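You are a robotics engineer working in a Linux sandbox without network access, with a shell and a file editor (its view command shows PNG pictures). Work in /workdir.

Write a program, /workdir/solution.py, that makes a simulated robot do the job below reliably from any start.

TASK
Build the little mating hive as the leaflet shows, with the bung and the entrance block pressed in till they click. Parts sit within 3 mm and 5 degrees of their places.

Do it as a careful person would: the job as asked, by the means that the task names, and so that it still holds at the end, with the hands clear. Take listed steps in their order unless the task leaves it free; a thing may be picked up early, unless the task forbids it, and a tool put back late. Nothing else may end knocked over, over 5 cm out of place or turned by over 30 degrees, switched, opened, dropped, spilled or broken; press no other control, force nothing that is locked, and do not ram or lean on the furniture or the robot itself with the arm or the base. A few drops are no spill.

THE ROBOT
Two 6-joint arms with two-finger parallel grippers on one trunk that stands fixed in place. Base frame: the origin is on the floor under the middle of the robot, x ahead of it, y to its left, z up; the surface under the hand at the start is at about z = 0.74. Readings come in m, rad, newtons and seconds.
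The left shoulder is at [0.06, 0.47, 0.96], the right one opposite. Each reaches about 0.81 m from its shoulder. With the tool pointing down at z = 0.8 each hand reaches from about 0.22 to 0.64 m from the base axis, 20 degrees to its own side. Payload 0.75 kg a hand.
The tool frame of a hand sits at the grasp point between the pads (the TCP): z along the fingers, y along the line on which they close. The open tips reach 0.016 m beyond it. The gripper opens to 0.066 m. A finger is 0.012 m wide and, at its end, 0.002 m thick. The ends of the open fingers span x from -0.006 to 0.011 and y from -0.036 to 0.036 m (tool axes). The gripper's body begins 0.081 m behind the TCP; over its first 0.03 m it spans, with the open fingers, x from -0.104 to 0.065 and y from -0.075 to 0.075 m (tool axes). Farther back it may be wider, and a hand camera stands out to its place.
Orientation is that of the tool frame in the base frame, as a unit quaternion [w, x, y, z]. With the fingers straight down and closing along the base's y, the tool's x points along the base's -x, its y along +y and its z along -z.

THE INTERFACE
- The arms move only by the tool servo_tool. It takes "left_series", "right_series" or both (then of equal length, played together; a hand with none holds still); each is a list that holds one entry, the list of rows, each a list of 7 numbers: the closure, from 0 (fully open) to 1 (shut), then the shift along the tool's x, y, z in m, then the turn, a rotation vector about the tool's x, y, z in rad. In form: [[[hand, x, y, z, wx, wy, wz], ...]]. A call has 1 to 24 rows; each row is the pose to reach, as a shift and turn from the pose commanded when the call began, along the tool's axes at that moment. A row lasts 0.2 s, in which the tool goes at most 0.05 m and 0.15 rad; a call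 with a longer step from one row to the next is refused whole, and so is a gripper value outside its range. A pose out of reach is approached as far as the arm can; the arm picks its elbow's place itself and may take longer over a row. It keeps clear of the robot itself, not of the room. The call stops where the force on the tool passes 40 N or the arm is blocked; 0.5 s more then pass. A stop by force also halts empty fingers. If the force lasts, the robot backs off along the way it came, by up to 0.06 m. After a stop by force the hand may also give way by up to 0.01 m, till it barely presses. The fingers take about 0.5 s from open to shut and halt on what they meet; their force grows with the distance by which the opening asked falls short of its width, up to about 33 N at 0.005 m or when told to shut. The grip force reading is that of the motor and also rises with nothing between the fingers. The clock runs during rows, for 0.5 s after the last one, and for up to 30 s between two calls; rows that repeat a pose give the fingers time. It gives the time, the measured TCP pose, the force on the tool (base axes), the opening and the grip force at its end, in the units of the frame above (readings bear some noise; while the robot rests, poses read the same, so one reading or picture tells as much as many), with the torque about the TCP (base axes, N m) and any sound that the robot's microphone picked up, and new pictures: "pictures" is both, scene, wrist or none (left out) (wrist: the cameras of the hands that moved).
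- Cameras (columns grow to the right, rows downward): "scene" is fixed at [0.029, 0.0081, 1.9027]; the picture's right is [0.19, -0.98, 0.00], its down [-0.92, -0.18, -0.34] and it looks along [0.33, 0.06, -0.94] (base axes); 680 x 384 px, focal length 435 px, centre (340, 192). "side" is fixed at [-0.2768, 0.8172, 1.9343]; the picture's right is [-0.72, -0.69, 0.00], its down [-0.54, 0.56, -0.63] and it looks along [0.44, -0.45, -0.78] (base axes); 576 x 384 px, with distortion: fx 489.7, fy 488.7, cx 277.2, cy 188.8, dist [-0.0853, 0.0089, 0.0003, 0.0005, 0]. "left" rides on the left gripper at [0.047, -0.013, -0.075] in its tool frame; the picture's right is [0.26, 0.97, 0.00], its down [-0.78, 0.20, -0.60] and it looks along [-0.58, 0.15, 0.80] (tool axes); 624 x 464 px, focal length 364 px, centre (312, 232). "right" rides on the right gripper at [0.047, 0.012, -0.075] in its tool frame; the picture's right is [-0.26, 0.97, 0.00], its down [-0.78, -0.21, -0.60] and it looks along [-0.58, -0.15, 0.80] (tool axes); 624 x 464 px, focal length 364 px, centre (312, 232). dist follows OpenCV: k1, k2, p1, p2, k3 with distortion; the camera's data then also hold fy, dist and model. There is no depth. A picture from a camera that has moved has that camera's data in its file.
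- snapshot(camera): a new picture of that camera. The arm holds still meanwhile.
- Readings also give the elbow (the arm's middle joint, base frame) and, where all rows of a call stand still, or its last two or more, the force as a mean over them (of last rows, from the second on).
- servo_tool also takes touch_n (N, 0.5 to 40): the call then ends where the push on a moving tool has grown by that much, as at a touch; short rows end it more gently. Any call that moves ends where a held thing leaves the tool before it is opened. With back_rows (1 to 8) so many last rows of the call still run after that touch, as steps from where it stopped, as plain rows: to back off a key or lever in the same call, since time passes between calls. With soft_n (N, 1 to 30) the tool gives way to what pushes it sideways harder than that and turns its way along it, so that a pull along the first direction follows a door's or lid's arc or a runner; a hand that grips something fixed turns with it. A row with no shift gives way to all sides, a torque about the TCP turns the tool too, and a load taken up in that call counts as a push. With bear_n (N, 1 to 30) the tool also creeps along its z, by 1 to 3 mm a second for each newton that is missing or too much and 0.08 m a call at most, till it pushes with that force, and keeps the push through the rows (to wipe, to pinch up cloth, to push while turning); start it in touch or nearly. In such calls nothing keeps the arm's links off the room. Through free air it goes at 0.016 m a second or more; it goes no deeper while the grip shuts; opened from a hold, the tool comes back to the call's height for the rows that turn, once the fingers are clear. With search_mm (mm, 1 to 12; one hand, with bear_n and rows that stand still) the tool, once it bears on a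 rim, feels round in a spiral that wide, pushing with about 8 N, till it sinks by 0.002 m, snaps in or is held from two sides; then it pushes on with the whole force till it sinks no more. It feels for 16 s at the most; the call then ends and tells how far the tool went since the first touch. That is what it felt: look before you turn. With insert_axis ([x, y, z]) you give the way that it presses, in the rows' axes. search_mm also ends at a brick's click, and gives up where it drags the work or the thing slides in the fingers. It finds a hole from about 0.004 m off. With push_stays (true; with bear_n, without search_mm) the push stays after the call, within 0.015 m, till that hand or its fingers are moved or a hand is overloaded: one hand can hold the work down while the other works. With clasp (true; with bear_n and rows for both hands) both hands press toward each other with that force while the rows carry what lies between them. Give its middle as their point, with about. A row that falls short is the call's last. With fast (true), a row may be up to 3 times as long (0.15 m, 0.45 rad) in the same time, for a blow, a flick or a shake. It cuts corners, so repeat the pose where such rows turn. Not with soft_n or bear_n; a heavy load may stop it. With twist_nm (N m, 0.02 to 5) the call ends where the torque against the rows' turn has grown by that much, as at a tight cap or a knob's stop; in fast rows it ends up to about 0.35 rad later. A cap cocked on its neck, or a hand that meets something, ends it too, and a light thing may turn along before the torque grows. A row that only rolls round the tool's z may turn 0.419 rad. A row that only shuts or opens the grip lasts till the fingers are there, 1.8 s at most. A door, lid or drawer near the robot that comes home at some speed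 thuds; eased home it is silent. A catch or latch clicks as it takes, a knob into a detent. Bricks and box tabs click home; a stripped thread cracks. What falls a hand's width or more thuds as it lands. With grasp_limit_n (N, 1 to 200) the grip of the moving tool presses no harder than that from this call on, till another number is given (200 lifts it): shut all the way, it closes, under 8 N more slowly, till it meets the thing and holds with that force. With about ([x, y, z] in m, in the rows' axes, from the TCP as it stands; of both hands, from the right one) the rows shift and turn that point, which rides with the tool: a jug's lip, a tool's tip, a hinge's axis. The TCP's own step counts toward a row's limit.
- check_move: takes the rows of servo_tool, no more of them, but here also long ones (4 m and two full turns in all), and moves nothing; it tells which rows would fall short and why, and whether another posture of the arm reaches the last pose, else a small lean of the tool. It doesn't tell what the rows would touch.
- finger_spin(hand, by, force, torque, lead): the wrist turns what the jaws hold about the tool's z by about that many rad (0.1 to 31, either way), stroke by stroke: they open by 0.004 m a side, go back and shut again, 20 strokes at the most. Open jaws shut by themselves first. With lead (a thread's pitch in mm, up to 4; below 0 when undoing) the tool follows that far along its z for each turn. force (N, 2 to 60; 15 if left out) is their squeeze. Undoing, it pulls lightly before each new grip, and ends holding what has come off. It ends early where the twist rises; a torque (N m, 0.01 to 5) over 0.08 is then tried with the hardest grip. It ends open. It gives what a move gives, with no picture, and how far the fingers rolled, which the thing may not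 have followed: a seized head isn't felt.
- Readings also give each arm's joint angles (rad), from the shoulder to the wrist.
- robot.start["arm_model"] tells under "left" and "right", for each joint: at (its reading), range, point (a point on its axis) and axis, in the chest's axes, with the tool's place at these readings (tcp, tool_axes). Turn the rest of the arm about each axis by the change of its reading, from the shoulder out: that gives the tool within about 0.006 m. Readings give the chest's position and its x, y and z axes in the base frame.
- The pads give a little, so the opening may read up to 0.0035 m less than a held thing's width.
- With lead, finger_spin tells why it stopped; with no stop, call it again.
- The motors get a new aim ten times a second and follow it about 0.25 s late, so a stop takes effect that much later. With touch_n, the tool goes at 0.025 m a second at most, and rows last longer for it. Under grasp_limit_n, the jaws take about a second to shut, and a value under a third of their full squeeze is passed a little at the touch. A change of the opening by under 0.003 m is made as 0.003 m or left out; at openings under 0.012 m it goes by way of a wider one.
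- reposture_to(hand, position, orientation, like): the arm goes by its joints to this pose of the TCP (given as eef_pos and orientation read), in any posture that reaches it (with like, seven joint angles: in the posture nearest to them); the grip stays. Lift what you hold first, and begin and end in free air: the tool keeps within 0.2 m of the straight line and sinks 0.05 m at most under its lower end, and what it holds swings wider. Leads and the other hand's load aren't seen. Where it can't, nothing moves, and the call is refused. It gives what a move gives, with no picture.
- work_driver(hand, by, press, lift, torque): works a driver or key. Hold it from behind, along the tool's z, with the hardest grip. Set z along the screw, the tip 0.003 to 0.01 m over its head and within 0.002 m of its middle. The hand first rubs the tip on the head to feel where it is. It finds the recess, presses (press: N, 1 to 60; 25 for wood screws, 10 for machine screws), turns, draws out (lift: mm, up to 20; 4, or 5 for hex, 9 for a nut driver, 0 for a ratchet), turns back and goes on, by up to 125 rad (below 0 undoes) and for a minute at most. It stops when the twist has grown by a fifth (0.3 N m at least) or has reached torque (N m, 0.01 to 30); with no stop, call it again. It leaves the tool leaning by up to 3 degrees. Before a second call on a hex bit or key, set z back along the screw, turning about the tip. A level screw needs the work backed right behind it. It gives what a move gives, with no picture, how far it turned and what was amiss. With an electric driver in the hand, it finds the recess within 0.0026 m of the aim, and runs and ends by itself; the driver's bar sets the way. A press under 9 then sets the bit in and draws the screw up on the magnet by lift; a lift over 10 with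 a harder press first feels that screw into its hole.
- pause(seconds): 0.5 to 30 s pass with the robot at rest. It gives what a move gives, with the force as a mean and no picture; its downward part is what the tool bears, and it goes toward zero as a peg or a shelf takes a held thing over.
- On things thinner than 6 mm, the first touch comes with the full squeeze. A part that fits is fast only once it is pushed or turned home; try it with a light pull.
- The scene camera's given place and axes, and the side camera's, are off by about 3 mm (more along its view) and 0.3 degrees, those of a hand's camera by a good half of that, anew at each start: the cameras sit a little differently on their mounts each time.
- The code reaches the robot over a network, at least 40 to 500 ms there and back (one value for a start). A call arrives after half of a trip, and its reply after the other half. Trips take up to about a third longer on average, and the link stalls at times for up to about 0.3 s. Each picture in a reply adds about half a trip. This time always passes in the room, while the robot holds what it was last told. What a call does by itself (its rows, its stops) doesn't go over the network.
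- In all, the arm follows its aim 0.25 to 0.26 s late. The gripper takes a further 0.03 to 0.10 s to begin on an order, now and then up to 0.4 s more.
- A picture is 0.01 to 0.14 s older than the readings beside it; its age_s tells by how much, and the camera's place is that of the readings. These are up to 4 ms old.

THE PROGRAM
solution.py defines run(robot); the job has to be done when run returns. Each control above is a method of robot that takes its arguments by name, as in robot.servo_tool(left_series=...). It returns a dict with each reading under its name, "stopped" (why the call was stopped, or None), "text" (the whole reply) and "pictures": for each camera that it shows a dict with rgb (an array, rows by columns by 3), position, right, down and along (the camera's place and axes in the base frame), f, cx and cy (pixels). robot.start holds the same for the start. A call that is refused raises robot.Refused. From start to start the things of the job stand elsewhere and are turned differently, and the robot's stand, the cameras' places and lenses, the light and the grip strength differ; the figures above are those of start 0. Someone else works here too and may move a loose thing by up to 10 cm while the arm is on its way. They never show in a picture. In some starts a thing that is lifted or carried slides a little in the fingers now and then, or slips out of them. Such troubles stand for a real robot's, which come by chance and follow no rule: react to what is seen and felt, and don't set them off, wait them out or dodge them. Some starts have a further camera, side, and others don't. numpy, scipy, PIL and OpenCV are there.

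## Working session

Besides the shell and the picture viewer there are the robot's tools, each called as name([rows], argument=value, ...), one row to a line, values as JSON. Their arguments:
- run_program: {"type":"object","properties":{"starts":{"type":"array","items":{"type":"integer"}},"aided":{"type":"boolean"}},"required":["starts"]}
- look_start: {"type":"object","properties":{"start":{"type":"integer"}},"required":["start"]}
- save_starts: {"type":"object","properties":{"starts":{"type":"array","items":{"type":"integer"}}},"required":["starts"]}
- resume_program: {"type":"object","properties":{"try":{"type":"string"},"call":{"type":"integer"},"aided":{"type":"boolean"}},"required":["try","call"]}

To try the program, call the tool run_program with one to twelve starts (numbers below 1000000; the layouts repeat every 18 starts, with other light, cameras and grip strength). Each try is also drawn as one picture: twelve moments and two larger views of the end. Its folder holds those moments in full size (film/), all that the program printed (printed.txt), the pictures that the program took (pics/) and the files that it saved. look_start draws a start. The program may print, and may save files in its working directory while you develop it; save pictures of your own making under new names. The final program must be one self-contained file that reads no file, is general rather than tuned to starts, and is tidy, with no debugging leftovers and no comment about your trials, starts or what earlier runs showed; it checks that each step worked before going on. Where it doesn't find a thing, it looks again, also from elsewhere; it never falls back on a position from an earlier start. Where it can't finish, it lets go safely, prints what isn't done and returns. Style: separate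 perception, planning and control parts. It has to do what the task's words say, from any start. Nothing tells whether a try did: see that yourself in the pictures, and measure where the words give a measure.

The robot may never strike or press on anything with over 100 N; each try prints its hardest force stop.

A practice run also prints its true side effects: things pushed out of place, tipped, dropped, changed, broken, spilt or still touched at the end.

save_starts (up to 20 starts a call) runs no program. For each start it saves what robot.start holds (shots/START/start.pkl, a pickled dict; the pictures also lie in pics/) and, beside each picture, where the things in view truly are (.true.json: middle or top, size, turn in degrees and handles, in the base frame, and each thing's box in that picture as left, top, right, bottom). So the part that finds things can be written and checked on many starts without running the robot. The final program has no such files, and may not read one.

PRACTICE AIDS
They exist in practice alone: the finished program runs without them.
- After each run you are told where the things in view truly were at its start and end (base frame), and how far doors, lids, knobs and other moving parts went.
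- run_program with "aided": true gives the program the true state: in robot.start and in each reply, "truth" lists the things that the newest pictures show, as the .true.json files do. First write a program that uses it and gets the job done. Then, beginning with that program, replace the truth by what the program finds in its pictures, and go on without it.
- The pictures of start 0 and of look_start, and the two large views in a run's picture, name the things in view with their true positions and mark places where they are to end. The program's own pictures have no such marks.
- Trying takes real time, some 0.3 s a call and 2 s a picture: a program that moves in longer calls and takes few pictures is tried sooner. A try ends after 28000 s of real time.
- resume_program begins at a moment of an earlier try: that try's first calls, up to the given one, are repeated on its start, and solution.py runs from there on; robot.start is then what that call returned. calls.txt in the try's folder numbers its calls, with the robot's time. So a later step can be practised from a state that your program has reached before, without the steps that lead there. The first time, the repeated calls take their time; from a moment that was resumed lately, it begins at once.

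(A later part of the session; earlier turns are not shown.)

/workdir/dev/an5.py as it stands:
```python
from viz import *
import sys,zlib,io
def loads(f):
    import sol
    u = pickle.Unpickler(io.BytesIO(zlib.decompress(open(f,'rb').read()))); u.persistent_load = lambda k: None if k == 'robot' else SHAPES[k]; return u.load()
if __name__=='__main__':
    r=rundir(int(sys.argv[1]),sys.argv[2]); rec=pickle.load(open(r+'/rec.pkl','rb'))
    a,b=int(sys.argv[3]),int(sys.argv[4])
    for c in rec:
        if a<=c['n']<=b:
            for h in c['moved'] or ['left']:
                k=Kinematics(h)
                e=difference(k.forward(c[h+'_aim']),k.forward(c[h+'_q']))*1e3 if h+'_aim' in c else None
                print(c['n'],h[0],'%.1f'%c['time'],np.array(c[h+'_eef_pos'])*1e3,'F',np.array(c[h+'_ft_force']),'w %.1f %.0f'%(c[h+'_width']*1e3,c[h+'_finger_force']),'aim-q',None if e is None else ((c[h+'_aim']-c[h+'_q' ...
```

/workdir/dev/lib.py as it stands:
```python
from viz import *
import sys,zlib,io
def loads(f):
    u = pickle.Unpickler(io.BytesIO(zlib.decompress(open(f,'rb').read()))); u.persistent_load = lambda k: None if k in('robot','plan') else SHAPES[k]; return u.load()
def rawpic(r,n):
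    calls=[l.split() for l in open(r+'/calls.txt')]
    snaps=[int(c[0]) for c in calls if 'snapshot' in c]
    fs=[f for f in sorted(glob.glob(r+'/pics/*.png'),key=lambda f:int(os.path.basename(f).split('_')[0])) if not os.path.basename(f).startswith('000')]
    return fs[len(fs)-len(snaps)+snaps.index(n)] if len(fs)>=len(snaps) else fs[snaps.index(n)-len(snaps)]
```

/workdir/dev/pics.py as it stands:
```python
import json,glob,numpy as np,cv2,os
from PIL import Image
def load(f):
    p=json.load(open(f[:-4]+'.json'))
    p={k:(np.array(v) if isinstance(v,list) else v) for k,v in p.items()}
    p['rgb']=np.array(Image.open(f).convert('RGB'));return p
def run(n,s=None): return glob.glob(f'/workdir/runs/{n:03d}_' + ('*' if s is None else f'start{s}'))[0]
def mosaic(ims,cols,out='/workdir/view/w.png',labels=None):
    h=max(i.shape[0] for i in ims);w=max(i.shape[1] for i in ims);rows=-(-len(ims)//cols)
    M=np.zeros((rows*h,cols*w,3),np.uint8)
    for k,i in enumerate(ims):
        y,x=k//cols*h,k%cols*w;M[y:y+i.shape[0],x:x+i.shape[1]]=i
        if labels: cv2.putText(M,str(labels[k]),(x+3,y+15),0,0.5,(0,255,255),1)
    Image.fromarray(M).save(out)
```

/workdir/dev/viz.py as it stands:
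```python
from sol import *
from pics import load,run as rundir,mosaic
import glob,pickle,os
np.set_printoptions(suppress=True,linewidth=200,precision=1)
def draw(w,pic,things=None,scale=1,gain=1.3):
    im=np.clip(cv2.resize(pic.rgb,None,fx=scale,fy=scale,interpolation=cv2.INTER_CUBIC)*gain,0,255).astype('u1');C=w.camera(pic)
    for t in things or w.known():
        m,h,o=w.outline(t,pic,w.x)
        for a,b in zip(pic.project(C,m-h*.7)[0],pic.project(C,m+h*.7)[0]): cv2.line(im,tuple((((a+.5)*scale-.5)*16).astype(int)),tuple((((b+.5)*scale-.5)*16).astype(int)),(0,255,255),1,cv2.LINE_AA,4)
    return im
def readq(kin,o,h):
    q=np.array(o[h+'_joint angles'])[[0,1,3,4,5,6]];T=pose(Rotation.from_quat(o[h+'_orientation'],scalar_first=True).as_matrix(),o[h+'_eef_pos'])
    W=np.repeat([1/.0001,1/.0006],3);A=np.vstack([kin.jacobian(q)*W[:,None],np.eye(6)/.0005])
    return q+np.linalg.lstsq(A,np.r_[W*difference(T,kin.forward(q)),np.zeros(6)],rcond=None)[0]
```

```bash
cd /workdir/dev; python an5.py 24 25 93 100; echo; python an5.py 25 25 98 103; echo; python an5.py 23 4 117 124; echo; python an5.py 24 23 75 81; echo;  python an5.py 25 26 161 168
```

```text
93 l 165.4 [684.4 342.7 869.6] F [-25.5   4.5   0.4] w 30.7 0 aim-q [  0 -18  17  -6 -43  -7] [-1  1 -1  1 -1 -1]  
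94 l 167.0 [694.7 341.4 841.8] F [-27.3   4.8   1.5] w 30.7 0 aim-q [ -1 -12   6  -6 -39  -1] [-1  1 -1  1 -1 -1]  
95 l 167.8 [695.7 341.9 841.9] F [-14.1   2.4   2.4] w 30.7 0 aim-q [  0 -10   4 -11 -31   8] [-1  1 -1  1  1  1]  
96 l 169.3 [696.8 342.3 842.1] F [12.6 -2.2  7.4] w 24.1 9 aim-q [  1 -11   5  -9 -28   5] [-1  1 -1  1  1  1] {'grasp_limit_n': 10} 
97 l 170.7 [696.7 341.9 858.2] F [-4.2  0.1 -9.2] w 21.1 7 aim-q [  1 -74  24 -13 -43   2] [-1 -1 -1  1  1 -1]  
98 l 171.6 [698.9 342.9 864.1] F [ 6.6 -1.1 -6.9] w 16.2 31 aim-q [  2 -71  36  -8 -49   0] [-1 -1 -1  1  1 -1] {'grasp_limit_n': 200} 
99 l 173.9 [669.6 347.6 945.7] F [28.  -4.5 -0.6] w 16.2 31 aim-q [  9 -71  41 -17 -39   8] [ 1 -1  1 -1  1  1]  

98 l 185.7 [684.5 343.4 869.8] F [-28.9   3.8  -0.8] w 30.7 0 aim-q [  1 -17  20 -10 -41   1] [-1  1 -1  1  1 -1]  
99 l 187.0 [693.8 342.4 843. ] F [-26.3   5.4   1.1] w 30.7 0 aim-q [  0  -6   0 -11 -36   3] [-1  1 -1  1 -1 -1]  
100 l 187.8 [694.7 342.7 842.2] F [-27.4   5.7   0.8] w 30.7 0 aim-q [ -1  -6  -3  -9 -28  10] [-1  1 -1  1  1  1]  
101 l 189.6 [696.6 342.7 842.6] F [ 8.7 -1.6  6.2] w 24.4 5 aim-q [  0 -14  12  -9 -34   2] [-1  1 -1  1  1  1] {'grasp_limit_n': 4} 
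102 l 191.6 [698.8 342.7 868.3] F [18.4 -3.9  2.7] w 12.4 0 aim-q [0 0 0 0 0 0] [-1 -1 -1  1  1 -1]  stopped in row 4 (left hand): the held thing left the tool; the commanded pose is now the measured one
103 r 192.6 [ 223.2 -437.3 1093.5] F [-0.5  0.2  0.1] w 66.0 0 aim-q [ 11  -2  12  -8 -11   8] [-1 -1  1 -1  1  1]  

117 l 199.4 [703.1 488.6 842.6] F [-31.7  -0.8  -0.9] w 30.8 0 aim-q [ -2   1 -12 -14 -19   0] [-1  1 -1  1  1 -1]  
118 l 200.2 [704.2 490.2 841.2] F [-31.   -0.4  -0.9] w 30.8 0 aim-q [ -2  -4  -3 -15 -28   0] [-1  1 -1  1  1 -1]  
119 l 201.7 [704.3 490.6 840.4] F [-4.8 -0.9  4.5] w 23.6 9 aim-q [ -1  -7   1 -16 -32   1] [-1  1 -1  1  1 -1] {'grasp_limit_n': 10} 
120 l 203.4 [703.5 491.1 860.5] F [ 7.7 -0.9 -8. ] w 20.8 9 aim-q [  0 -64   9 -16 -39  -1] [-1 -1 -1  1  1 -1]  
121 l 204.4 [704.4 491.5 864.5] F [16.2 -0.1 -5.5] w 16.0 31 aim-q [ -1 -58  10 -14 -39  -2] [-1 -1 -1  1  1 -1] {'grasp_limit_n': 200} 
122 l 206.5 [677.4 488.9 947.4] F [31.8  0.2  0.3] w 16.0 31 aim-q [  8 -70  45 -23 -42  14] [ 1 -1  1 -1  1  1]  
124 r 210.6 [ 465.7 -359.3 1017.1] F [-14.   -1.4  -3.7] w 66.0 0 aim-q None [0]  

75 l 167.8 [680.  348.5 864.2] F [-28.3   5.3  -0.1] w 30.4 0 aim-q [ -3   1   4  -6 -13  -3] [-1  1 -1  1  1 -1]  
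76 l 169.6 [690.2 347.7 836.7] F [-27.5   4.8   2.2] w 30.4 0 aim-q [ -4  -2  12  -8 -31  -4] [-1  1 -1 -1 -1 -1]  
77 l 171.5 [690.8 348.3 836.5] F [-18.3   3.3   3.7] w 24.3 8 aim-q [ -3  -4  15  -8 -31  -2] [-1  1 -1 -1 -1 -1] {'grasp_limit_n': 10} 
78 l 173.3 [688.  348.7 848.9] F [ -2.    1.4 -10. ] w 21.6 7 aim-q [ -3 -58   6  -7 -22  -5] [-1 -1 -1  1  1 -1]  
79 l 174.6 [690.7 349.  854.3] F [17.5 -3.3 -5.7] w 16.3 25 aim-q [ -2 -55  16  -4 -23  -4] [-1 -1 -1  1  1 -1] {'grasp_limit_n': 200} 
80 l 177.0 [662.1 352.8 936.5] F [30.6 -5.9 -0.4] w 16.3 26 aim-q [  6 -55  29 -10 -21   8] [ 1 -1  1  1  1  1]  

161 l 351.2 [683.  434.9 837.1] F [-26.4   3.5   2.1] w 30.7 0 aim-q [ -1 -12  15 -24 -39  16] [-1  1 -1 -1 -1 -1]  
162 l 352.2 [685.3 435.5 837. ] F [-24.4   3.1   2.1] w 30.7 0 aim-q [  0 -15  21 -26 -39  22] [-1  1 -1  1 -1 -1]  
163 l 354.8 [686.6 435.4 836.3] F [-15.    1.4   3.1] w 21.1 5 aim-q [  1 -21  30 -28 -39  20] [-1  1 -1  1 -1 -1] {'grasp_limit_n': 4} 
164 l 356.3 [685.8 437.9 857.2] F [ -0.3  -1.7 -10.3] w 20.3 2 aim-q [  4 -73  22 -24 -34  16] [-1 -1 -1  1  1 -1]  
165 l 357.3 [685.9 438.3 861.9] F [  0.3  -0.2 -10.3] w 20.3 2 aim-q [  3 -73  19 -21 -29  14] [-1 -1 -1  1  1 -1]  
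166 l 358.5 [688.5 437.9 871.1] F [30.9 -5.8 -1.7] w 16.4 23 aim-q [  3 -70  44 -24 -45  19] [-1 -1 -1  1  1 -1] {'grasp_limit_n': 200} 
167 l 360.4 [675.6 442.6 953.5] F [  1.8  -0.6 -10.1] w 16.4 23 aim-q [  6 -92  67 -26 -55  25] [-1 -1 -1  1  1 -1]  
```

```bash
cd /workdir; awk '$1>=770 && $1<=880' runs/025_start6/log.txt | grep -v "fit floor" | cut -c1-170 | head -70
```

```text
773 1146s    fit frame 4 [772, 773] 0.86 chi 1/7 fr0.86x134 | 0.90x64 0.84x70 
773 1146s    offset [ -0.2  -1.7  83.4 -12.9   1.   -0. ]
773 1146s   offer 0.016 0.019
776 1150s    fit frame 4 [775, 776] 0.84 chi 4/7 fr0.84x95 | 0.91x64 0.77x31 
776 1150s    offset [ 0.8  0.8 25.1  4.9  2.5  2.4]
783 1157s    fit frame 4 [782, 783] 0.86 chi 2/6 fr0.86x66 | 0.88x63 0.68x3 
783 1157s    held moved [-1.1  0.1  0.3  0.6  0.4 -2.9] w 14.8
783 1157s    offset [-0.2  1.6 -0.7  5.7  1.  -2.6]
783 1157s   release
788 1162s    fit frame 4 [787, 788] 0.83 chi 6/24 fr0.80x111 fl0.91x186 ba0.78x67 le1.00x24 ri1.00x32 fr0.82x58 fe0.74x79 ex0.79x50 fr0.71x90 fr0.88x91 fr0.79x133 | 0.76x
788 1162s  DONE frame 4 [ 0.1 -0.7 -0.3] misfit 0.39 hive 405 190 -176 feeder [76.2 -0.3 15.4]
788 1162s  CHECKPOINT crown
788 1162s  build crown
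789 1162s   glance rack 0.60 ~3/0, bung 0.67 ~9/-120
789 1162s   sight crown left
791 1169s    fit crown [791] 0.86 chi 2/6 cr0.86x99 
791 1169s    s-fit crown [791] 0.86 chi 0/6 cr0.86x99 =38
791 1169s    s-fit crown [791] 0.73 chi 0/6 cr0.73x105 =25
791 1169s   pick left crown
793 1174s    fit crown [793] 0.79 chi 2/6 cr0.79x95 
795 1176s    fit crown [795] 0.74 chi 2/6 cr0.74x108 
798 1180s    close err [-0.6 -0.8  1.1  4.7 -1.5  5. ] lean 0 pad [ 0.  0. 15.] q [   3   34  226    0   53 -176] width 17.2
801 1183s    fit crown [801] 0.74 chi 1/6 cr0.74x94 
805 1191s   fit crown [804, 805] 0.78 chi 12/12 cr0.78x206 | 0.72x94 0.83x112 
805 1191s   offset [ -0.9   2.6  48.8 -19.9  -1.6  -0.8]
805 1191s   offer 0.024 0.027
808 1193s    fit crown [807, 808] 0.72 chi 3/12 cr0.72x206 | 0.70x94 0.73x112 
808 1193s    offset [-0.  -0.6 31.3 -2.7 -1.5  2.7]
816 1202s    fit crown [815, 816] 0.76 chi 4/12 cr0.76x192 | 0.74x93 0.78x99 
816 1202s    offset [ 0.7  0.8  1.9  0.7 -0.7 -1.5]
816 1202s   offer 0.024 0.027
819 1205s    fit crown [818, 819] 0.72 chi 5/12 cr0.72x205 | 0.60x93 0.79x112 
819 1205s    offset [-0.2 -0.1 32.5  9.8  3.1  2.5]
828 1214s    fit crown [827, 828] 0.76 chi 7/12 cr0.76x192 | 0.77x93 0.76x99 
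828 1214s    offset [ 0.7  1.5  1.3 -1.5  2.5 -1.1]
828 1214s   offer 0.024 0.027
831 1217s    fit crown [830, 831] 0.75 chi 10/12 cr0.75x205 | 0.71x93 0.77x112 
831 1217s    offset [ 0.5  3.  32.3  1.9  0.  -1.1]
840 1227s    fit crown [839, 840] 0.78 chi 3/12 cr0.78x191 | 0.79x92 0.77x99 
840 1227s    offset [ 0.5  1.3  2.   0.1  0.5 -3.7]
840 1227s   offer 0.024 0.027
843 1230s    fit crown [842, 843] 0.75 chi 9/12 cr0.75x204 | 0.71x92 0.78x112 
843 1230s    offset [ 0.5  0.8 33.2  5.6  4.2  8.2]
851 1238s    fit crown [850, 851] 0.77 chi 1/12 cr0.77x192 | 0.75x93 0.78x99 
851 1238s    offset [ 1.   1.4  2.  -0.5  1.5 -3.6]
851 1238s   offer 0.024 0.027
854 1241s    fit crown [853, 854] 0.76 chi 5/12 cr0.76x205 | 0.72x93 0.78x112 
854 1241s    offset [-0.1  1.7 33.1  1.3  1.4 -0.3]
863 1250s    fit crown [862, 863] 0.79 chi 1/12 cr0.79x192 | 0.80x93 0.78x99 
863 1250s    offset [ 0.7  1.1  2.1 -0.6  0.1 -1.6]
863 1250s   offer 0.024 0.027
866 1254s    fit crown [865, 866] 0.72 chi 7/12 cr0.72x205 | 0.59x93 0.81x112 
866 1254s    offset [-0.1  0.4 31.9  5.7  1.7  1.8]
875 1263s    fit crown [874, 875] 0.78 chi 2/12 cr0.78x191 | 0.79x92 0.78x99 
875 1263s    offset [ 1.1  1.7  2.   0.9 -0.  -1.6]
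875 1263s   TROUBLE in build the crown does not go in
875 1263s  CHECKPOINT recover
875 1263s  recover
878 1268s  CHECKPOINT crown
878 1268s  build crown
```

```bash
cd /workdir; awk '$1>=505 && $1<=535' runs/025_start12/log.txt | cut -c1-200 | head -40;  awk '$1>=22 && $1<=45' runs/025_start12/log.txt | cut -c1-200 | head -40
```

```text
510 907s    fit floor [509, 510] 0.84 chi 13/16 fl0.88x83 ba0.80x84 le0.83x35 fr0.83x91 ex0.77x19 | 0.79x105 0.85x207 
510 907s    fit frame 1 [509, 510] 0.90 chi 1/7 fr0.90x85 | 0.91x63 0.87x22 
510 907s    offset [ 0.8  1.1  0.4  9.5 -0.8  0.6]
510 907s   release
515 913s    fit frame 1 [514, 515] 0.87 chi 30/24 fr0.96x123 fl0.82x116 ba0.86x85 le0.93x38 fr0.82x113 ex0.91x56 | 0.91x245 0.84x292 
515 913s  DONE frame 1 [-0.7 -1.  -0.2] misfit 0.62 hive 336 123 -178
515 913s  CHECKPOINT frame 2
515 913s  build frame 2
516 913s   glance rack 0.45 ~13/-2, holder 0.51 ~10/0, bung 0.72 ~3/-112
516 913s   sight frame 2 right
518 921s    fit frame 2 [518] 0.79 chi 15/17 fr0.79x96 ho0.80x199 fr0.77x77 fr0.81x29 
518 921s   pick right frame 2
521 930s    fit frame 2 [521] 0.69 chi 8/17 fr0.78x66 ho0.67x160 fr0.63x38 fr0.63x42 
523 932s    FAIL frame 2 [523] 0.65 chi 8/17 fr0.60x66 ho0.69x153 fr0.74x39 fr0.59x45 
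523 932s    FAIL holder [523] 0.66 chi 8/17 ho0.69x153 fr0.60x66 fr0.74x39 fr0.59x45 
523 932s    s-FAIL holder [523] 0.67 chi 4/17 ho0.69x153 fr0.60x66 fr0.75x39 fr0.62x45 =0
523 932s    det holder 0.21 ~1/-4
523 932s    TROUBLE in pick the frame 2 is not under the hand
523 932s  CHECKPOINT recover
523 932s  recover
525 936s  CHECKPOINT frame 2
525 936s  build frame 2
526 936s   glance rack 0.51 ~12/180, holder 0.53 ~10/0, bung 0.69 ~6/-127, roof 0.77 ~0/0
526 936s   sight frame 2 right
528 943s    fit frame 2 [528] 0.77 chi 7/17 fr0.77x44 ho0.71x150 fr0.80x72 fr0.85x37 
528 943s   pick right frame 2
530 948s    fit frame 2 [530] 0.69 chi 7/16 fr0.74x66 ho0.69x150 fr0.66x39 fr0.63x41 
532 950s    FAIL frame 2 [532] 0.68 chi 8/15 fr0.67x68 ho0.68x157 fr0.72x36 fr0.66x42 
532 950s    FAIL holder [532] 0.68 chi 8/15 ho0.68x157 fr0.67x68 fr0.72x36 fr0.66x42 
532 950s    s-FAIL holder [532] 0.67 chi 1/15 ho0.66x156 fr0.67x68 fr0.72x36 fr0.66x42 =0
532 950s    det holder 0.20 @242 -328 -98
532 950s    TROUBLE in pick the frame 2 is not under the hand
532 950s  CHECKPOINT recover
532 950s  recover
22 70s     fit feeder [22] 0.71 chi 10/6 fe0.71x92 
28 78s     close err [-0.4 -0.1  0.9  2.4  3.8  3.7] lean 16 pad [ 0.  0. 84.] q [130  76 118 -28 108 120] width 5.1
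31 80s     FAIL feeder [31] 0.62 chi 7/6 fe0.62x91 
31 80s     s-FAIL feeder [31] 0.61 chi 6/6 fe0.61x91 =0
31 80s     s-FAIL feeder [31] 0.65 chi 5/6 fe0.65x89 =0
31 80s     s-FAIL feeder [31] 0.59 chi 8/6 fe0.59x90 =0
31 80s     s-FAIL feeder [31] 0.41 chi 6/6 fe0.41x104 =0
31 80s     s-FAIL feeder [31] 0.46 chi 1/6 fe0.46x97 =0
31 80s     fit feeder [31] 0.61 chi 4/6 fe0.61x90 
31 80s    set_down left feeder
34 92s     FAIL feeder [34] 0.60 chi 1/6 fe0.60x90 
34 92s     s-FAIL feeder [34] 0.67 chi 0/6 fe0.67x89 =0
34 92s     s-FAIL feeder [34] 0.64 chi 5/6 fe0.64x91 =0
34 92s     s-FAIL feeder [34] 0.68 chi 3/6 fe0.68x89 =0
34 92s     s-FAIL feeder [34] 0.37 chi 3/6 fe0.37x108 =0
34 92s     s-FAIL feeder [34] 0.51 chi 6/6 fe0.51x97 =0
34 92s     FAIL feeder [34] 0.60 chi 1/6 fe0.60x90 
34 92s     TROUBLE in set_down the feeder is not seen in the fingers
34 92s  CHECKPOINT recover
34 92s  recover
37 100s  CHECKPOINT floor
37 100s  bring_floor
37 100s   set_down left feeder
39 102s    FAIL feeder [39] 0.67 chi 0/6 fe0.67x91 
39 102s    s-FAIL feeder [39] 0.68 chi 0/6 fe0.68x89 =0
39 102s    s-FAIL feeder [39] 0.65 chi 3/6 fe0.65x91 =0
39 102s    s-FAIL feeder [39] 0.68 chi 3/6 fe0.68x89 =0
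39 102s    s-FAIL feeder [39] 0.39 chi 2/6 fe0.39x106 =0
39 102s    s-FAIL feeder [39] 0.44 chi 2/6 fe0.44x98 =0
39 102s    fit feeder [39] 0.66 chi 1/6 fe0.66x94 
45 112s   glance floor 0.61 ~6/-0, holder 0.59 ~3/-0, block 0.61 ~3/-15, bung 0.47 ~3/-157, roof 0.73 ~0/0
45 112s   park_part block
45 112s    sight block left
```

```bash
cd /workdir/dev; cat ov.py; python ov.py 25 12 2 523 r523 34 r34
```

```text
from pics import *
import sys
# usage: ov.py RUN START cols n1 n2 ...   (overlays o*.jpg; prefix r for the raw picture)
r=run(int(sys.argv[1]),sys.argv[2]);ims=[];lab=[]
calls=[l.split() for l in open(r+'/calls.txt')]
def raw(n):
    snaps=[int(c[0]) for c in calls if 'snapshot' in c]
    fs=[f for f in sorted(glob.glob(r+'/pics/*.png'),key=lambda f:int(os.path.basename(f).split('_')[0])) if not os.path.basename(f).startswith('000')]
    return fs[len(fs)-len(snaps)+snaps.index(n)] if len(fs)>=len(snaps) else fs[snaps.index(n)-len(snaps)]
if __name__=='__main__':
    for a in sys.argv[4:]:
        f=raw(int(a[1:])) if a[0]=='r' else r+'/o%04d.jpg'%int(a)
        if not os.path.exists(f): f=raw(int(a))
        ims.append(np.array(Image.open(f).convert('RGB')));lab.append(a)
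    mosaic(ims,int(sys.argv[3]),labels=lab)
```

View /workdir/view/w.png

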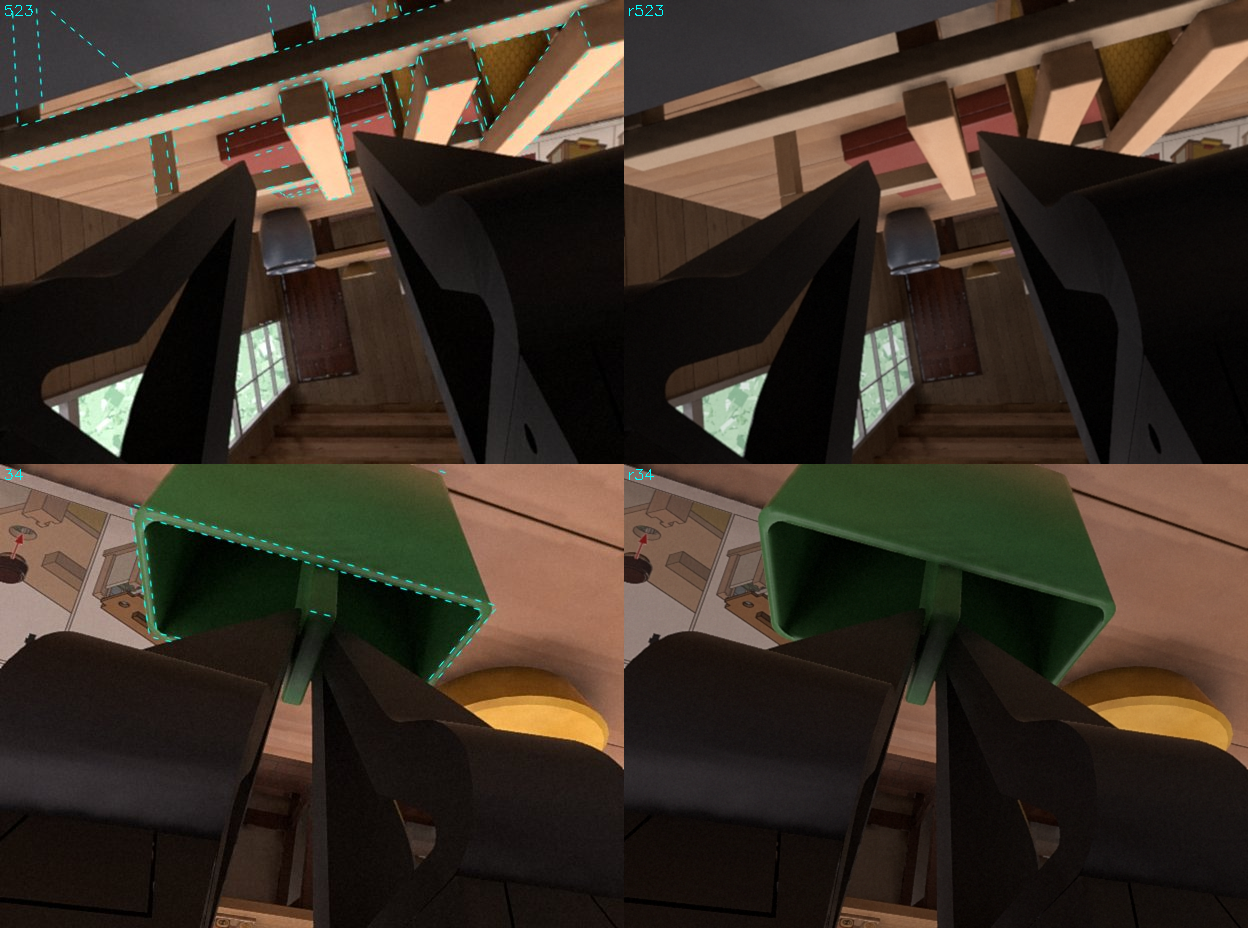

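```bash
cd /workdir; awk '$1>=965' runs/025_start6/log.txt | grep -v "s-FAIL\|stops so far: ., the hardest at .. N'\]" | cut -c1-150 | sed 's/  */ /g' | head -90
```

```text
965 1365s fit bung [965] 0.83 chi 2/5 bu0.83x39 
971 1372s close err [-0.1 -0.2 0.2 -1.8 -1.4 0.5] lean 10 pad [ 0. 0. 13.5] q [113 88 118 -2 90 11] width 30.0
974 1374s fit bung [974] 0.83 chi 0/5 bu0.83x34 
974 1374s TROUBLE in build the right camera finds no place to look from
974 1374s CHECKPOINT recover
974 1374s recover
977 1380s !! ['left hand out of reach, approached as far as the arm can: row 8 (row 8: the arm would meet the other arm; short by 0.009 m and 0.0 ra
977 1380s CHECKPOINT bung
977 1380s build bung
977 1380s TROUBLE in build the right camera finds no place to look from
977 1380s CHECKPOINT recover
977 1380s recover
981 1386s !! ['left hand out of reach, approached as far as the arm can: row 5 (row 5: the arm would meet the other arm; short by 0.009 m and 0.0 ra
981 1386s CHECKPOINT bung
981 1386s build bung
981 1386s TROUBLE in build the right camera finds no place to look from
981 1386s CHECKPOINT recover
981 1386s recover
985 1393s CHECKPOINT bung
985 1393s build bung
985 1393s TROUBLE in build the right camera finds no place to look from
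985 1393s CHECKPOINT recover
985 1393s recover
994 1416s glance floor 0.22 ~13/-0, rack 0.63 ~6/179, holder 0.53 @395 -226 82, holder 0.52 @392 -244 82, roof 0.86 ~3/0
994 1416s calibrate 0.15
994 1416s sight floor right
997 1427s fit floor [997] 0.84 chi 13/12 fl0.95x170 ba0.36x30 cr0.73x133 
997 1427s sight floor right
999 1430s fit floor [999] 0.87 chi 3/11 fl0.93x258 ba0.57x28 ri0.63x17 cr0.80x129 
1001 1437s sight floor left
1003 1442s fit floor [1003] 0.80 chi 15/16 fl0.93x121 fr0.84x19 bl0.38x30 cr0.74x77 
1003 1442s sight floor left
1005 1446s fit floor [1005] 0.77 chi 3/9 fl0.88x158 fr0.67x22 cr0.54x66 
1005 1446s CHECKPOINT bung
1005 1446s build bung
1011 1460s fit floor [1010, 1011] 0.87 chi 4/17 fl0.90x240 ba0.49x16 cr0.84x151 | 0.95x68 0.85x352 
1011 1460s fit bung [1010, 1011] 0.90 chi 3/7 bu0.90x54 | 0.87x34 0.95x20 
1011 1460s offset [ -0.3 15.9 34.7 34.1 19.5 115. ]
1011 1460s offer 0.0073 0.0103
1014 1463s fit floor [1013, 1014] 0.87 chi 5/16 fl0.89x213 ba0.50x16 cr0.86x137 | 0.93x57 0.86x321 
1014 1463s fit bung [1013, 1014] 0.87 chi 2/7 bu0.87x52 | 0.86x34 0.89x18 
1014 1463s offset [ 2.3 5.6 14.8 0. 2.2 5.8]
1023 1472s fit floor [1022, 1023] 0.88 chi 21/16 fl0.90x207 cr0.87x132 | 0.90x51 0.88x301 
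1023 1472s fit bung [1022, 1023] 0.84 chi 2/7 bu0.84x52 | 0.84x34 0.82x18 
1023 1472s offset [ 1.4 2.9 6.3 15.2 3.4 -3.7]
1034 1487s !! ['stops so far: 1, the hardest at 45 N', 'stopped in row 2 (left hand): the force on the tool passed its limit at 45 N (the readings a
1035 1488s press -0.2 [-13 -2] | -0.1 [-16 -1] | 0.1 [-17 -2] | 0.2 [-26 -2] | 2.0 [-28 -2] | 4.0 [-25 -2] | 4.7 [-28 -2] | 5.2 [-30 -2] | 9
1037 1488s fit floor [1037] 0.68 chi 4/10 fl0.82x218 cr0.39x125 
1037 1488s FAIL bung [1036, 1037] 0.31 chi 7/7 bu0.31x53 | 0.24x34 0.43x19 
1037 1488s s-fit bung [1036, 1037] 0.98 chi 13/7 bu0.98x49 | 0.98x32 0.99x17 =28
1037 1488s s-fit bung [1036, 1037] 0.98 chi 21/7 bu0.98x49 | 1.00x32 0.96x17 =27
1037 1488s s-fit bung [1036, 1037] 0.99 chi 14/7 bu0.99x49 | 1.00x32 0.98x17 =29
1037 1488s s-fit bung [1036, 1037] 0.95 chi 28/7 bu0.95x49 | 0.94x32 0.96x17 =24
1037 1488s held moved [ -2.3 -0.1 -7.1 -31.8 58.8 8.5] w 30.0
1037 1488s offset [-0.4 3.2 68.9 52.1 8.6 -4.2]
1037 1488s offer 0.0073 0.0103
1040 1494s fit floor [1040] 0.68 chi 3/10 fl0.82x218 cr0.38x125 
1040 1494s fit bung [1039, 1040] 0.89 chi 1/7 bu0.89x39 | 0.98x32 0.55x7 
1040 1494s offset [-2.5 2.3 91.4 13.7 0. -7.8]
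1042 1499s !! ['stops so far: 2, the hardest at 48 N', 'stopped in row 2 (left hand): the force on the tool passed its limit at 48 N (the readings 
1042 1499s TROUBLE in offer stopped in row 2 (left hand): the force on the tool passed its limit at 48 N (the readings are from after the stop); th
1042 1499s CHECKPOINT recover
1042 1499s recover
1045 1502s CHECKPOINT bung
1045 1502s build bung
1049 1508s FAIL floor [1049] 0.52 chi 15/9 fl0.64x71 cr0.40x118 
1049 1508s det floor 0.14 @335 71 99
1049 1508s TROUBLE in build the hive is not seen
1049 1508s CHECKPOINT recover
1049 1508s recover
1058 1539s glance floor 0.26 @437 209 9, rack 0.62 ~3/179, holder 0.52 @395 -226 82, holder 0.52 @392 -244 82, roof 0.86 ~3/0
1058 1539s calibrate 0.15
1058 1539s sight floor right
1061 1550s fit floor [1061] 0.65 chi 8/11 fl0.82x228 cr0.31x127 
1061 1550s sight floor right
1063 1556s FAIL floor [1063] 0.57 chi 2/9 fl0.67x149 ba0.77x17 cr0.40x112 
1063 1556s det floor 0.20 @359 203 178
1065 1563s fit floor [1065] 0.71 chi 3/9 fl0.84x245 ba0.80x18 cr0.38x122 
1066 1569s sight floor left
1068 1573s FAIL floor [1068] 0.58 chi 4/13 fl0.71x147 fr0.72x16 cr0.34x80 
1068 1573s det floor 0.17 @458 155 -86
1070 1579s fit floor [1070] 0.63 chi 3/9 fl0.88x135 fr0.55x18 cr0.14x75 
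1070 1579s sight floor left
1072 1582s FAIL floor [1072] 0.57 chi 7/10 fl0.74x121 fr0.91x16 cr0.22x71 
1072 1582s det floor 0.20 @482 134 -72
1075 1591s fit floor [1075] 0.72 chi 2/10 fl0.82x177 fr0.70x16 cr0.29x53 
1075 1591s set_down left bung
1079 1604s fit bung [1079] 0.89 chi 25/6 bu0.89x31 
1079 1604s held moved [ 0.1 0.1 -2.2 13.4 182.5 0.6] w 30.0
1087 1626s END cpu 239 ['bung', 'roof']
```

```bash
cd /workdir; awk '$1>=755 && $1<=790' runs/025_start2/log.txt | cut -c1-150 | sed 's/  */ /g' | head -30; awk '$1>=775 && $1<=800' runs/025_start33/log.txt | cut -c1-150 | sed 's/  */ /g' | head -20; awk '$1>=100 && $1<=120' runs/025_start6/log.txt | cut -c1-150 | sed 's/  */ /g' | head -20
```

```text
755 1052s !! ['heard: snap']
756 1053s press 0.1 [-9 3] | 0.1 [-16 4] | 0.5 [-12 3] | 0.7 [-16 2] | 1.2 [-16 3] | 1.3 [-20 3] | 3.9 [-20 2] | 6.0 [-25 2]snap | 6.
761 1056s fit floor [760, 761] 0.87 chi 22/22 fl0.92x168 ba0.99x18 cr0.79x123 bu0.86x73 | 0.86x101 0.87x282 
761 1056s DONE bung [ 1.3 -0.8 1. ] misfit 0.74 hive 399 165 -178
761 1056s CHECKPOINT roof
761 1056s build roof
762 1056s glance rack 0.70 ~4/1
762 1056s sight roof right
764 1063s fit roof [764] 0.72 chi 3/6 ro0.72x120 
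764 1063s pick right roof
766 1067s FAIL roof [766] 0.68 chi 2/6 ro0.68x101 
766 1067s s-FAIL roof [766] 0.67 chi 2/6 ro0.67x100 =0
766 1067s det roof 0.20 @605 -205 77
766 1067s TROUBLE in pick the roof is not under the hand
766 1067s CHECKPOINT recover
766 1067s recover
768 1071s CHECKPOINT roof
768 1071s build roof
769 1071s glance rack 0.69 ~4/1, holder 0.74 ~5/1
769 1071s sight roof right
771 1075s FAIL roof [771] 0.69 chi 5/6 ro0.69x112 
771 1075s s-FAIL roof [771] 0.67 chi 2/6 ro0.67x112 =0
771 1075s det roof 0.45 ~7/1
771 1075s s-fit roof [771] 0.70 chi 5/6 ro0.70x112 =12
771 1075s pick right roof
773 1080s fit roof [773] 0.73 chi 1/6 ro0.73x100 
777 1085s close err [-0. -0.2 -0.8 -0.6 -1.1 0.4] lean 40 pad [30. 0. 37.] q [ 11 81 141 91 87 -181] width 21.6
780 1087s FAIL roof [780] 0.62 chi 11/6 ro0.62x78 
780 1087s s-FAIL roof [780] 0.62 chi 1/6 ro0.62x74 =0
780 1087s s-FAIL roof [780] 0.62 chi 5/6 ro0.62x73 =0
775 1198s !! ['heard: snap']
776 1199s press 0.3 [-11 -1] | 0.3 [-10 -1] | 0.6 [-11 -2] | 1.0 [-15 -1] | 1.3 [-19 -1] | 3.3 [-21 -2] | 4.9 [-24 -1]snap | 4.6 [-3 -1]
781 1202s fit floor [780, 781] 0.84 chi 6/23 fl0.87x197 ba0.47x19 cr0.79x140 bu0.90x68 | 0.91x147 0.80x278 
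781 1202s DONE bung [ 0.3 -1.1 0.1] misfit 0.41 hive 358 105 -165
781 1202s CHECKPOINT roof
781 1202s build roof
782 1202s glance 
782 1202s sight roof right
784 1210s fit roof [784] 0.71 chi 4/6 ro0.71x117 
784 1210s pick right roof
786 1214s FAIL roof [786] 0.63 chi 12/6 ro0.63x101 
786 1214s s-FAIL roof [786] 0.69 chi 5/6 ro0.69x101 =0
786 1214s det roof 0.28 @602 -259 103
786 1214s TROUBLE in pick the roof is not under the hand
786 1214s CHECKPOINT recover
786 1214s recover
788 1218s CHECKPOINT roof
788 1218s build roof
789 1218s glance holder 0.69 ~7/179
789 1218s sight roof right
107 226s s-fit floor [107] 0.95 chi 0/6 fl0.95x365 =144
107 226s s-fit floor [107] 0.95 chi 12/6 fl0.95x365 =143
107 226s s-fit floor [107] 0.95 chi 13/6 fl0.95x365 =144
107 226s s-FAIL floor [107] 0.27 chi 2/6 fl0.27x331 =0
107 226s s-FAIL floor [107] 0.28 chi 9/6 fl0.28x341 =0
107 226s s-FAIL floor [107] 0.22 chi 3/6 fl0.22x363 =0
108 226s glance holder 0.64 ~0/0, feeder 0.59 ~6/-2, bung 0.58 ~7/-120, roof 0.85 ~0/0
108 226s drag
110 235s FAIL floor [110] 0.13 chi 2/6 fl0.13x159 
110 235s s-FAIL floor [110] 0.14 chi 6/6 fl0.14x148 =0
110 235s det floor 0.09 @347 227 -76
110 235s TROUBLE in drag the floor is not under the hand
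110 235s CHECKPOINT recover
110 235s recover
112 239s CHECKPOINT floor
112 239s bring_floor
113 239s glance floor 0.57 @515 101 -99, floor 0.16 @455 125 107, holder 0.63 ~0/0, feeder 0.60 ~6/-2, bung 0.62 ~7/-120, roof 0.85 ~3/0
113 239s !! MOVED floor 454 145 -99 -> 515 101 -99
113 239s drag
116 250s fit floor [116] 0.90 chi 1/6 fl0.90x462 
```

```bash
cd /workdir; grep " press " runs/025_start*/log.txt runs/024_start27/log.txt runs/023*/log.txt | sed 's/  */ /g; s/runs.//; s/.log.txt//' | cut -c1-330; cd dev; python an5.py 25 6 1012 1036 | cut -c1-150;  python ov.py 25 6 2 1022 1023 r1036 r1037
```

```text
025_start12:336 630s press 0.7 [-4 -7] | 1.6 [-6 -2] | 2.1 [-11 5] | 2.0 [-14 3] | 3.0 [-14 9]snap | 2.3 [ 0 -6]
025_start2:284 434s press 4.2 [-4 2] | 5.3 [-5 15] | 5.6 [-9 16] | 6.0 [-13 12]snap | 6.0 [0 7]
025_start2:756 1053s press 0.1 [-9 3] | 0.1 [-16 4] | 0.5 [-12 3] | 0.7 [-16 2] | 1.2 [-16 3] | 1.3 [-20 3] | 3.9 [-20 2] | 6.0 [-25 2]snap | 6.1 [0 2]
025_start26:339 633s press 1.5 [-2 -1] | 1.6 [-4 6] | 1.8 [-8 7] | 1.9 [-10 8] | 2.4 [-14 18]snap | 1.9 [1 8]
025_start26:817 1337s press 0.3 [-11 3] | 0.6 [-11 3] | 0.9 [-11 3] | 1.6 [-14 3] | 1.7 [-17 2] | 3.6 [-15 3] | 4.7 [-21 3]snap | 4.4 [-2 3]
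025_start33:312 537s press 1.7 [-5 3] | 2.3 [-9 6]snap | 2.3 [0 1]
025_start33:776 1199s press 0.3 [-11 -1] | 0.3 [-10 -1] | 0.6 [-11 -2] | 1.0 [-15 -1] | 1.3 [-19 -1] | 3.3 [-21 -2] | 4.9 [-24 -1]snap | 4.6 [-3 -1]
025_start6:365 586s press 1.1 [-2 -5] | 2.0 [-5 -7] | 2.5 [-8 7] | 2.6 [-13 12] | 2.9 [-16 12]snap | 2.1 [ 2 -10]
025_start6:1035 1488s press -0.2 [-13 -2] | -0.1 [-16 -1] | 0.1 [-17 -2] | 0.2 [-26 -2] | 2.0 [-28 -2] | 4.0 [-25 -2] | 4.7 [-28 -2] | 5.2 [-30 -2] | 9.2 [-30 -1] | 9.3 [-39 -1] | 9.1 [1 2] | -53.9 [8 3]
024_start27:311 471s press 0.4 [-3 -1] | 0.7 [-7 9] | 0.8 [-13 13] | 1.1 [-16 15] | 1.1 [-18 20] | 1.0 [-24 22] | 1.5 [-26 22]snap | 1.5 [0 6]
024_start27:750 1032s press 0.5 [-5 0] | 1.7 [-9 1] | 1.8 [-14 1] | 3.0 [-15 0] | 5.1 [-21 1]snap | 4.8 [-5 1]
023_start0:277 396s press 0.5 [-7 -5] | 0.3 [-12 2] | 1.5 [-14 5] | 2.1 [-16 6] | 2.2 [-19 18] | 2.5 [-24 17] | 2.6 [-30 20] | 3.5 [-32 18]snap | 3.7 [1 5]
023_start0:723 1016s press 0.3 [-7 4] | 0.5 [-9 3] | 0.7 [-10 2] | 1.0 [-19 3] | 1.4 [-21 3] | 2.8 [-21 3] | 4.1 [-21 3]snap | 4.1 [5 2]
023_start4:327 462s press 1.2 [-2 12] | 2.3 [-6 11] | 2.4 [-10 20] | 2.5 [-11 14]snap | 2.2 [2 7]
023_start4:773 1042s press 0.2 [-11 2] | 0.5 [-11 2] | 0.4 [-12 3] | 0.5 [-16 2] | 0.8 [-18 3] | 1.0 [-24 3] | 4.1 [-21 2]snap | 4.0 [-2 3]
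1012 l 1463.2 [324.6 180.5 905. ] F [ 2.8 -2.   5.7] w 30.0 33 aim-q [  -2  -84 -121  -10  207   19] [ 1  1  1  1 -1 -1]  
1015 l 1465.7 [319.5 185.6 905.9] F [ 12.6 -12.   -1.4] w 30.0 33 aim-q [  -7 -107 -135  -11  212   21] [-1 -1  1  1 -1 -1]  
1016 l 1466.6 [321.2 183.8 902.8] F [-12.3   8.8  -2.3] w 30.0 33 aim-q [  -8  -78 -139  -15  215   21] [-1  1 -1 -1  1 -1]  
1017 l 1467.4 [321.1 185.4 902.8] F [ 11.6 -12.   -1.4] w 30.0 32 aim-q [  -7 -113 -126  -12  206   22] [-1 -1  1 -1 -1 -1]  
1018 l 1468.3 [319.9 184.9 897.6] F [-7.9  6.1  1. ] w 30.0 33 aim-q [  -2  -86 -127  -11  208   28] [ 1  1  1  1 -1  1]  
1019 l 1469.1 [320.  185.6 902.1] F [ 11.9 -12.1  -1.6] w 30.0 33 aim-q [   0 -112 -132  -16  209   31] [ 1 -1  1 -1 -1  1]  
1020 l 1470.0 [321.5 184.6 900.6] F [-10.8  10.   -0.9] w 30.0 33 aim-q [  -1  -78 -139  -13  215   31] [ 1  1 -1 -1  1  1]  
1021 l 1471.8 [322.5 182.4 895.9] F [-4.6  8.1 21.8] w 30.0 33 aim-q [  -3  -69 -105   -8  183   23] [ 1  1  1  1 -1 -1]  
1024 l 1474.7 [322.8 181.9 896. ] F [-13.3  13.5  12.7] w 30.0 33 aim-q [  -4  -76 -113  -14  195   28] [ 1  1  1  1 -1 -1]  
1025 l 1475.9 [322.6 181.8 895.9] F [-11.8  11.8  15.7] w 30.0 33 aim-q [  -5  -66 -114  -15  200   29] [ 1  1  1  1 -1 -1]  
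1026 l 1477.2 [322.7 181.6 895.7] F [-15.1  15.4  17.5] w 30.0 33 aim-q [  -4  -65 -104  -16  189   26] [ 1  1  1  1 -1 -1]  
1027 l 1478.5 [322.8 181.5 895.6] F [-6.5  8.  25.7] w 30.0 33 aim-q [ -3 -65 -94 -18 178  23] [ 1  1  1  1 -1 -1]  
1028 l 1479.7 [323.1 181.8 893.8] F [-2.   3.7 27.7] w 30.0 33 aim-q [ -3 -65 -91 -18 181  24] [ 1  1  1  1 -1 -1]  
1029 l 1481.0 [323.6 181.8 891.8] F [-8.6 10.3 25.3] w 30.0 33 aim-q [ -3 -62 -90 -19 187  25] [ 1  1  1  1 -1 -1]  
1030 l 1482.2 [323.4 181.7 891.1] F [-7.5  8.8 27.8] w 30.0 33 aim-q [ -3 -59 -88 -19 188  24] [ 1  1  1  1 -1 -1]  
1031 l 1483.5 [323.4 181.7 890.6] F [-0.7  4.7 30.4] w 30.0 32 aim-q [ -3 -56 -86 -20 188  25] [ 1  1  1  1 -1 -1]  
1032 l 1484.7 [322.6 182.2 886.6] F [-3.8  6.4 30.4] w 30.0 32 aim-q [ -4 -60 -84 -19 188  24] [ 1  1  1  1 -1 -1]  
1033 l 1486.0 [322.7 182.1 886.5] F [ 3.4  1.  38.7] w 30.0 33 aim-q [ -5 -61 -73 -19 179  24] [ 1  1  1  1 -1 -1]  
1034 l 1487.0 [322.5 182.2 886.8] F [-3.   4.2 -0.5] w 30.0 33 aim-q [0 0 0 0 0 0] [ 1  1  1  1 -1 -1]  stopped in row 2 (left hand): the force on the
1035 l 1488.0 [324.  181.5 949.7] F [-0.1  1.5 -8.5] w 30.0 33 aim-q [ -3 -27 -13   0  14  -4] [0 0 0 0 0 0]  
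```

View /workdir/view/w.png

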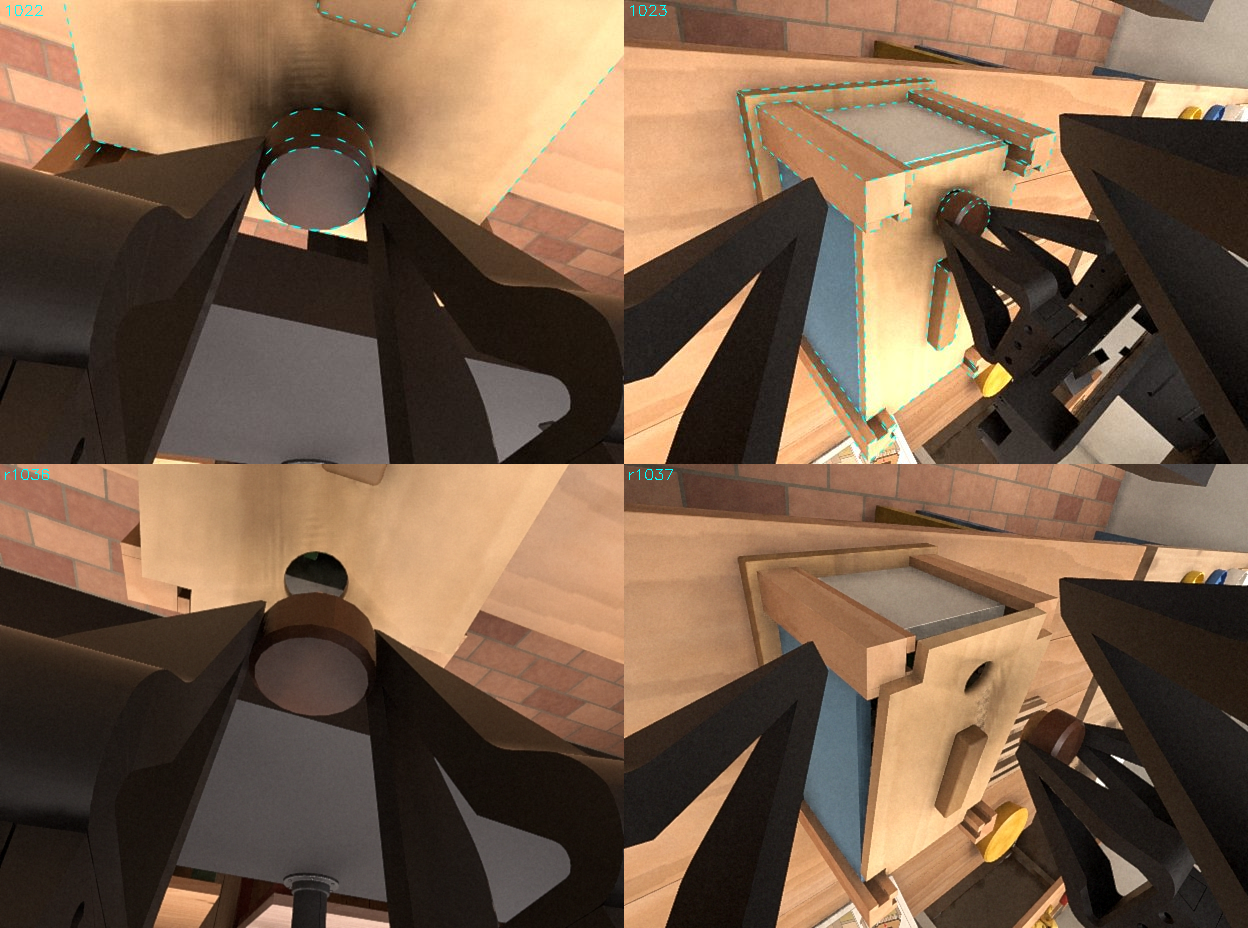

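```bash
cd /workdir/dev
cat viz.py | head -40; cat t_seq.py | head -50; ls ../runs/025_start*/w*.pkl | wc -l
```

```text
from sol import *
from pics import load,run as rundir,mosaic
import glob,pickle,os
np.set_printoptions(suppress=True,linewidth=200,precision=1)
def draw(w,pic,things=None,scale=1,gain=1.3):
    im=np.clip(cv2.resize(pic.rgb,None,fx=scale,fy=scale,interpolation=cv2.INTER_CUBIC)*gain,0,255).astype('u1');C=w.camera(pic)
    for t in things or w.known():
        m,h,o=w.outline(t,pic,w.x)
        for a,b in zip(pic.project(C,m-h*.7)[0],pic.project(C,m+h*.7)[0]): cv2.line(im,tuple((((a+.5)*scale-.5)*16).astype(int)),tuple((((b+.5)*scale-.5)*16).astype(int)),(0,255,255),1,cv2.LINE_AA,4)
    return im
def readq(kin,o,h):
    q=np.array(o[h+'_joint angles'])[[0,1,3,4,5,6]];T=pose(Rotation.from_quat(o[h+'_orientation'],scalar_first=True).as_matrix(),o[h+'_eef_pos'])
    W=np.repeat([1/.0001,1/.0006],3);A=np.vstack([kin.jacobian(q)*W[:,None],np.eye(6)/.0005])
    return q+np.linalg.lstsq(A,np.r_[W*difference(T,kin.forward(q)),np.zeros(6)],rcond=None)[0]
from lib import *
_c=World._convinces
def conv(w,things,m,needed):
    print('   share %.2f chi %.0f/%d'%(m.share(m.trace.weight>0),m.step@m.step,len(m.step)),end=' ');return _c(w,things,m,needed)
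World._convinces=conv
r=rundir(24,25);w=loads(r+'/w0123.pkl');h=w.hands['right']
w.x[h.offset]=0;w.P[h.offset]=0;w.P[:,h.offset]=0;w.mistrust(h,1)
for n in (123,125,127,133,135,137,139,141,143):
    v=loads(r+'/w%04d.pkl'%n);h.q=v.hands['right'].q;w.age(h)
    m=w.fit([w['floor']],[Picture(load(rawpic(r,n)),h)]);print(n,np.round(h.q,2).tolist(),np.round(w.x[h.offset]*1e3),np.round(w.x[h.drift]*1e3),w.x[h.mount]*1e3,w.pose(w['floor'])[:2,3]*1e3)
173
```

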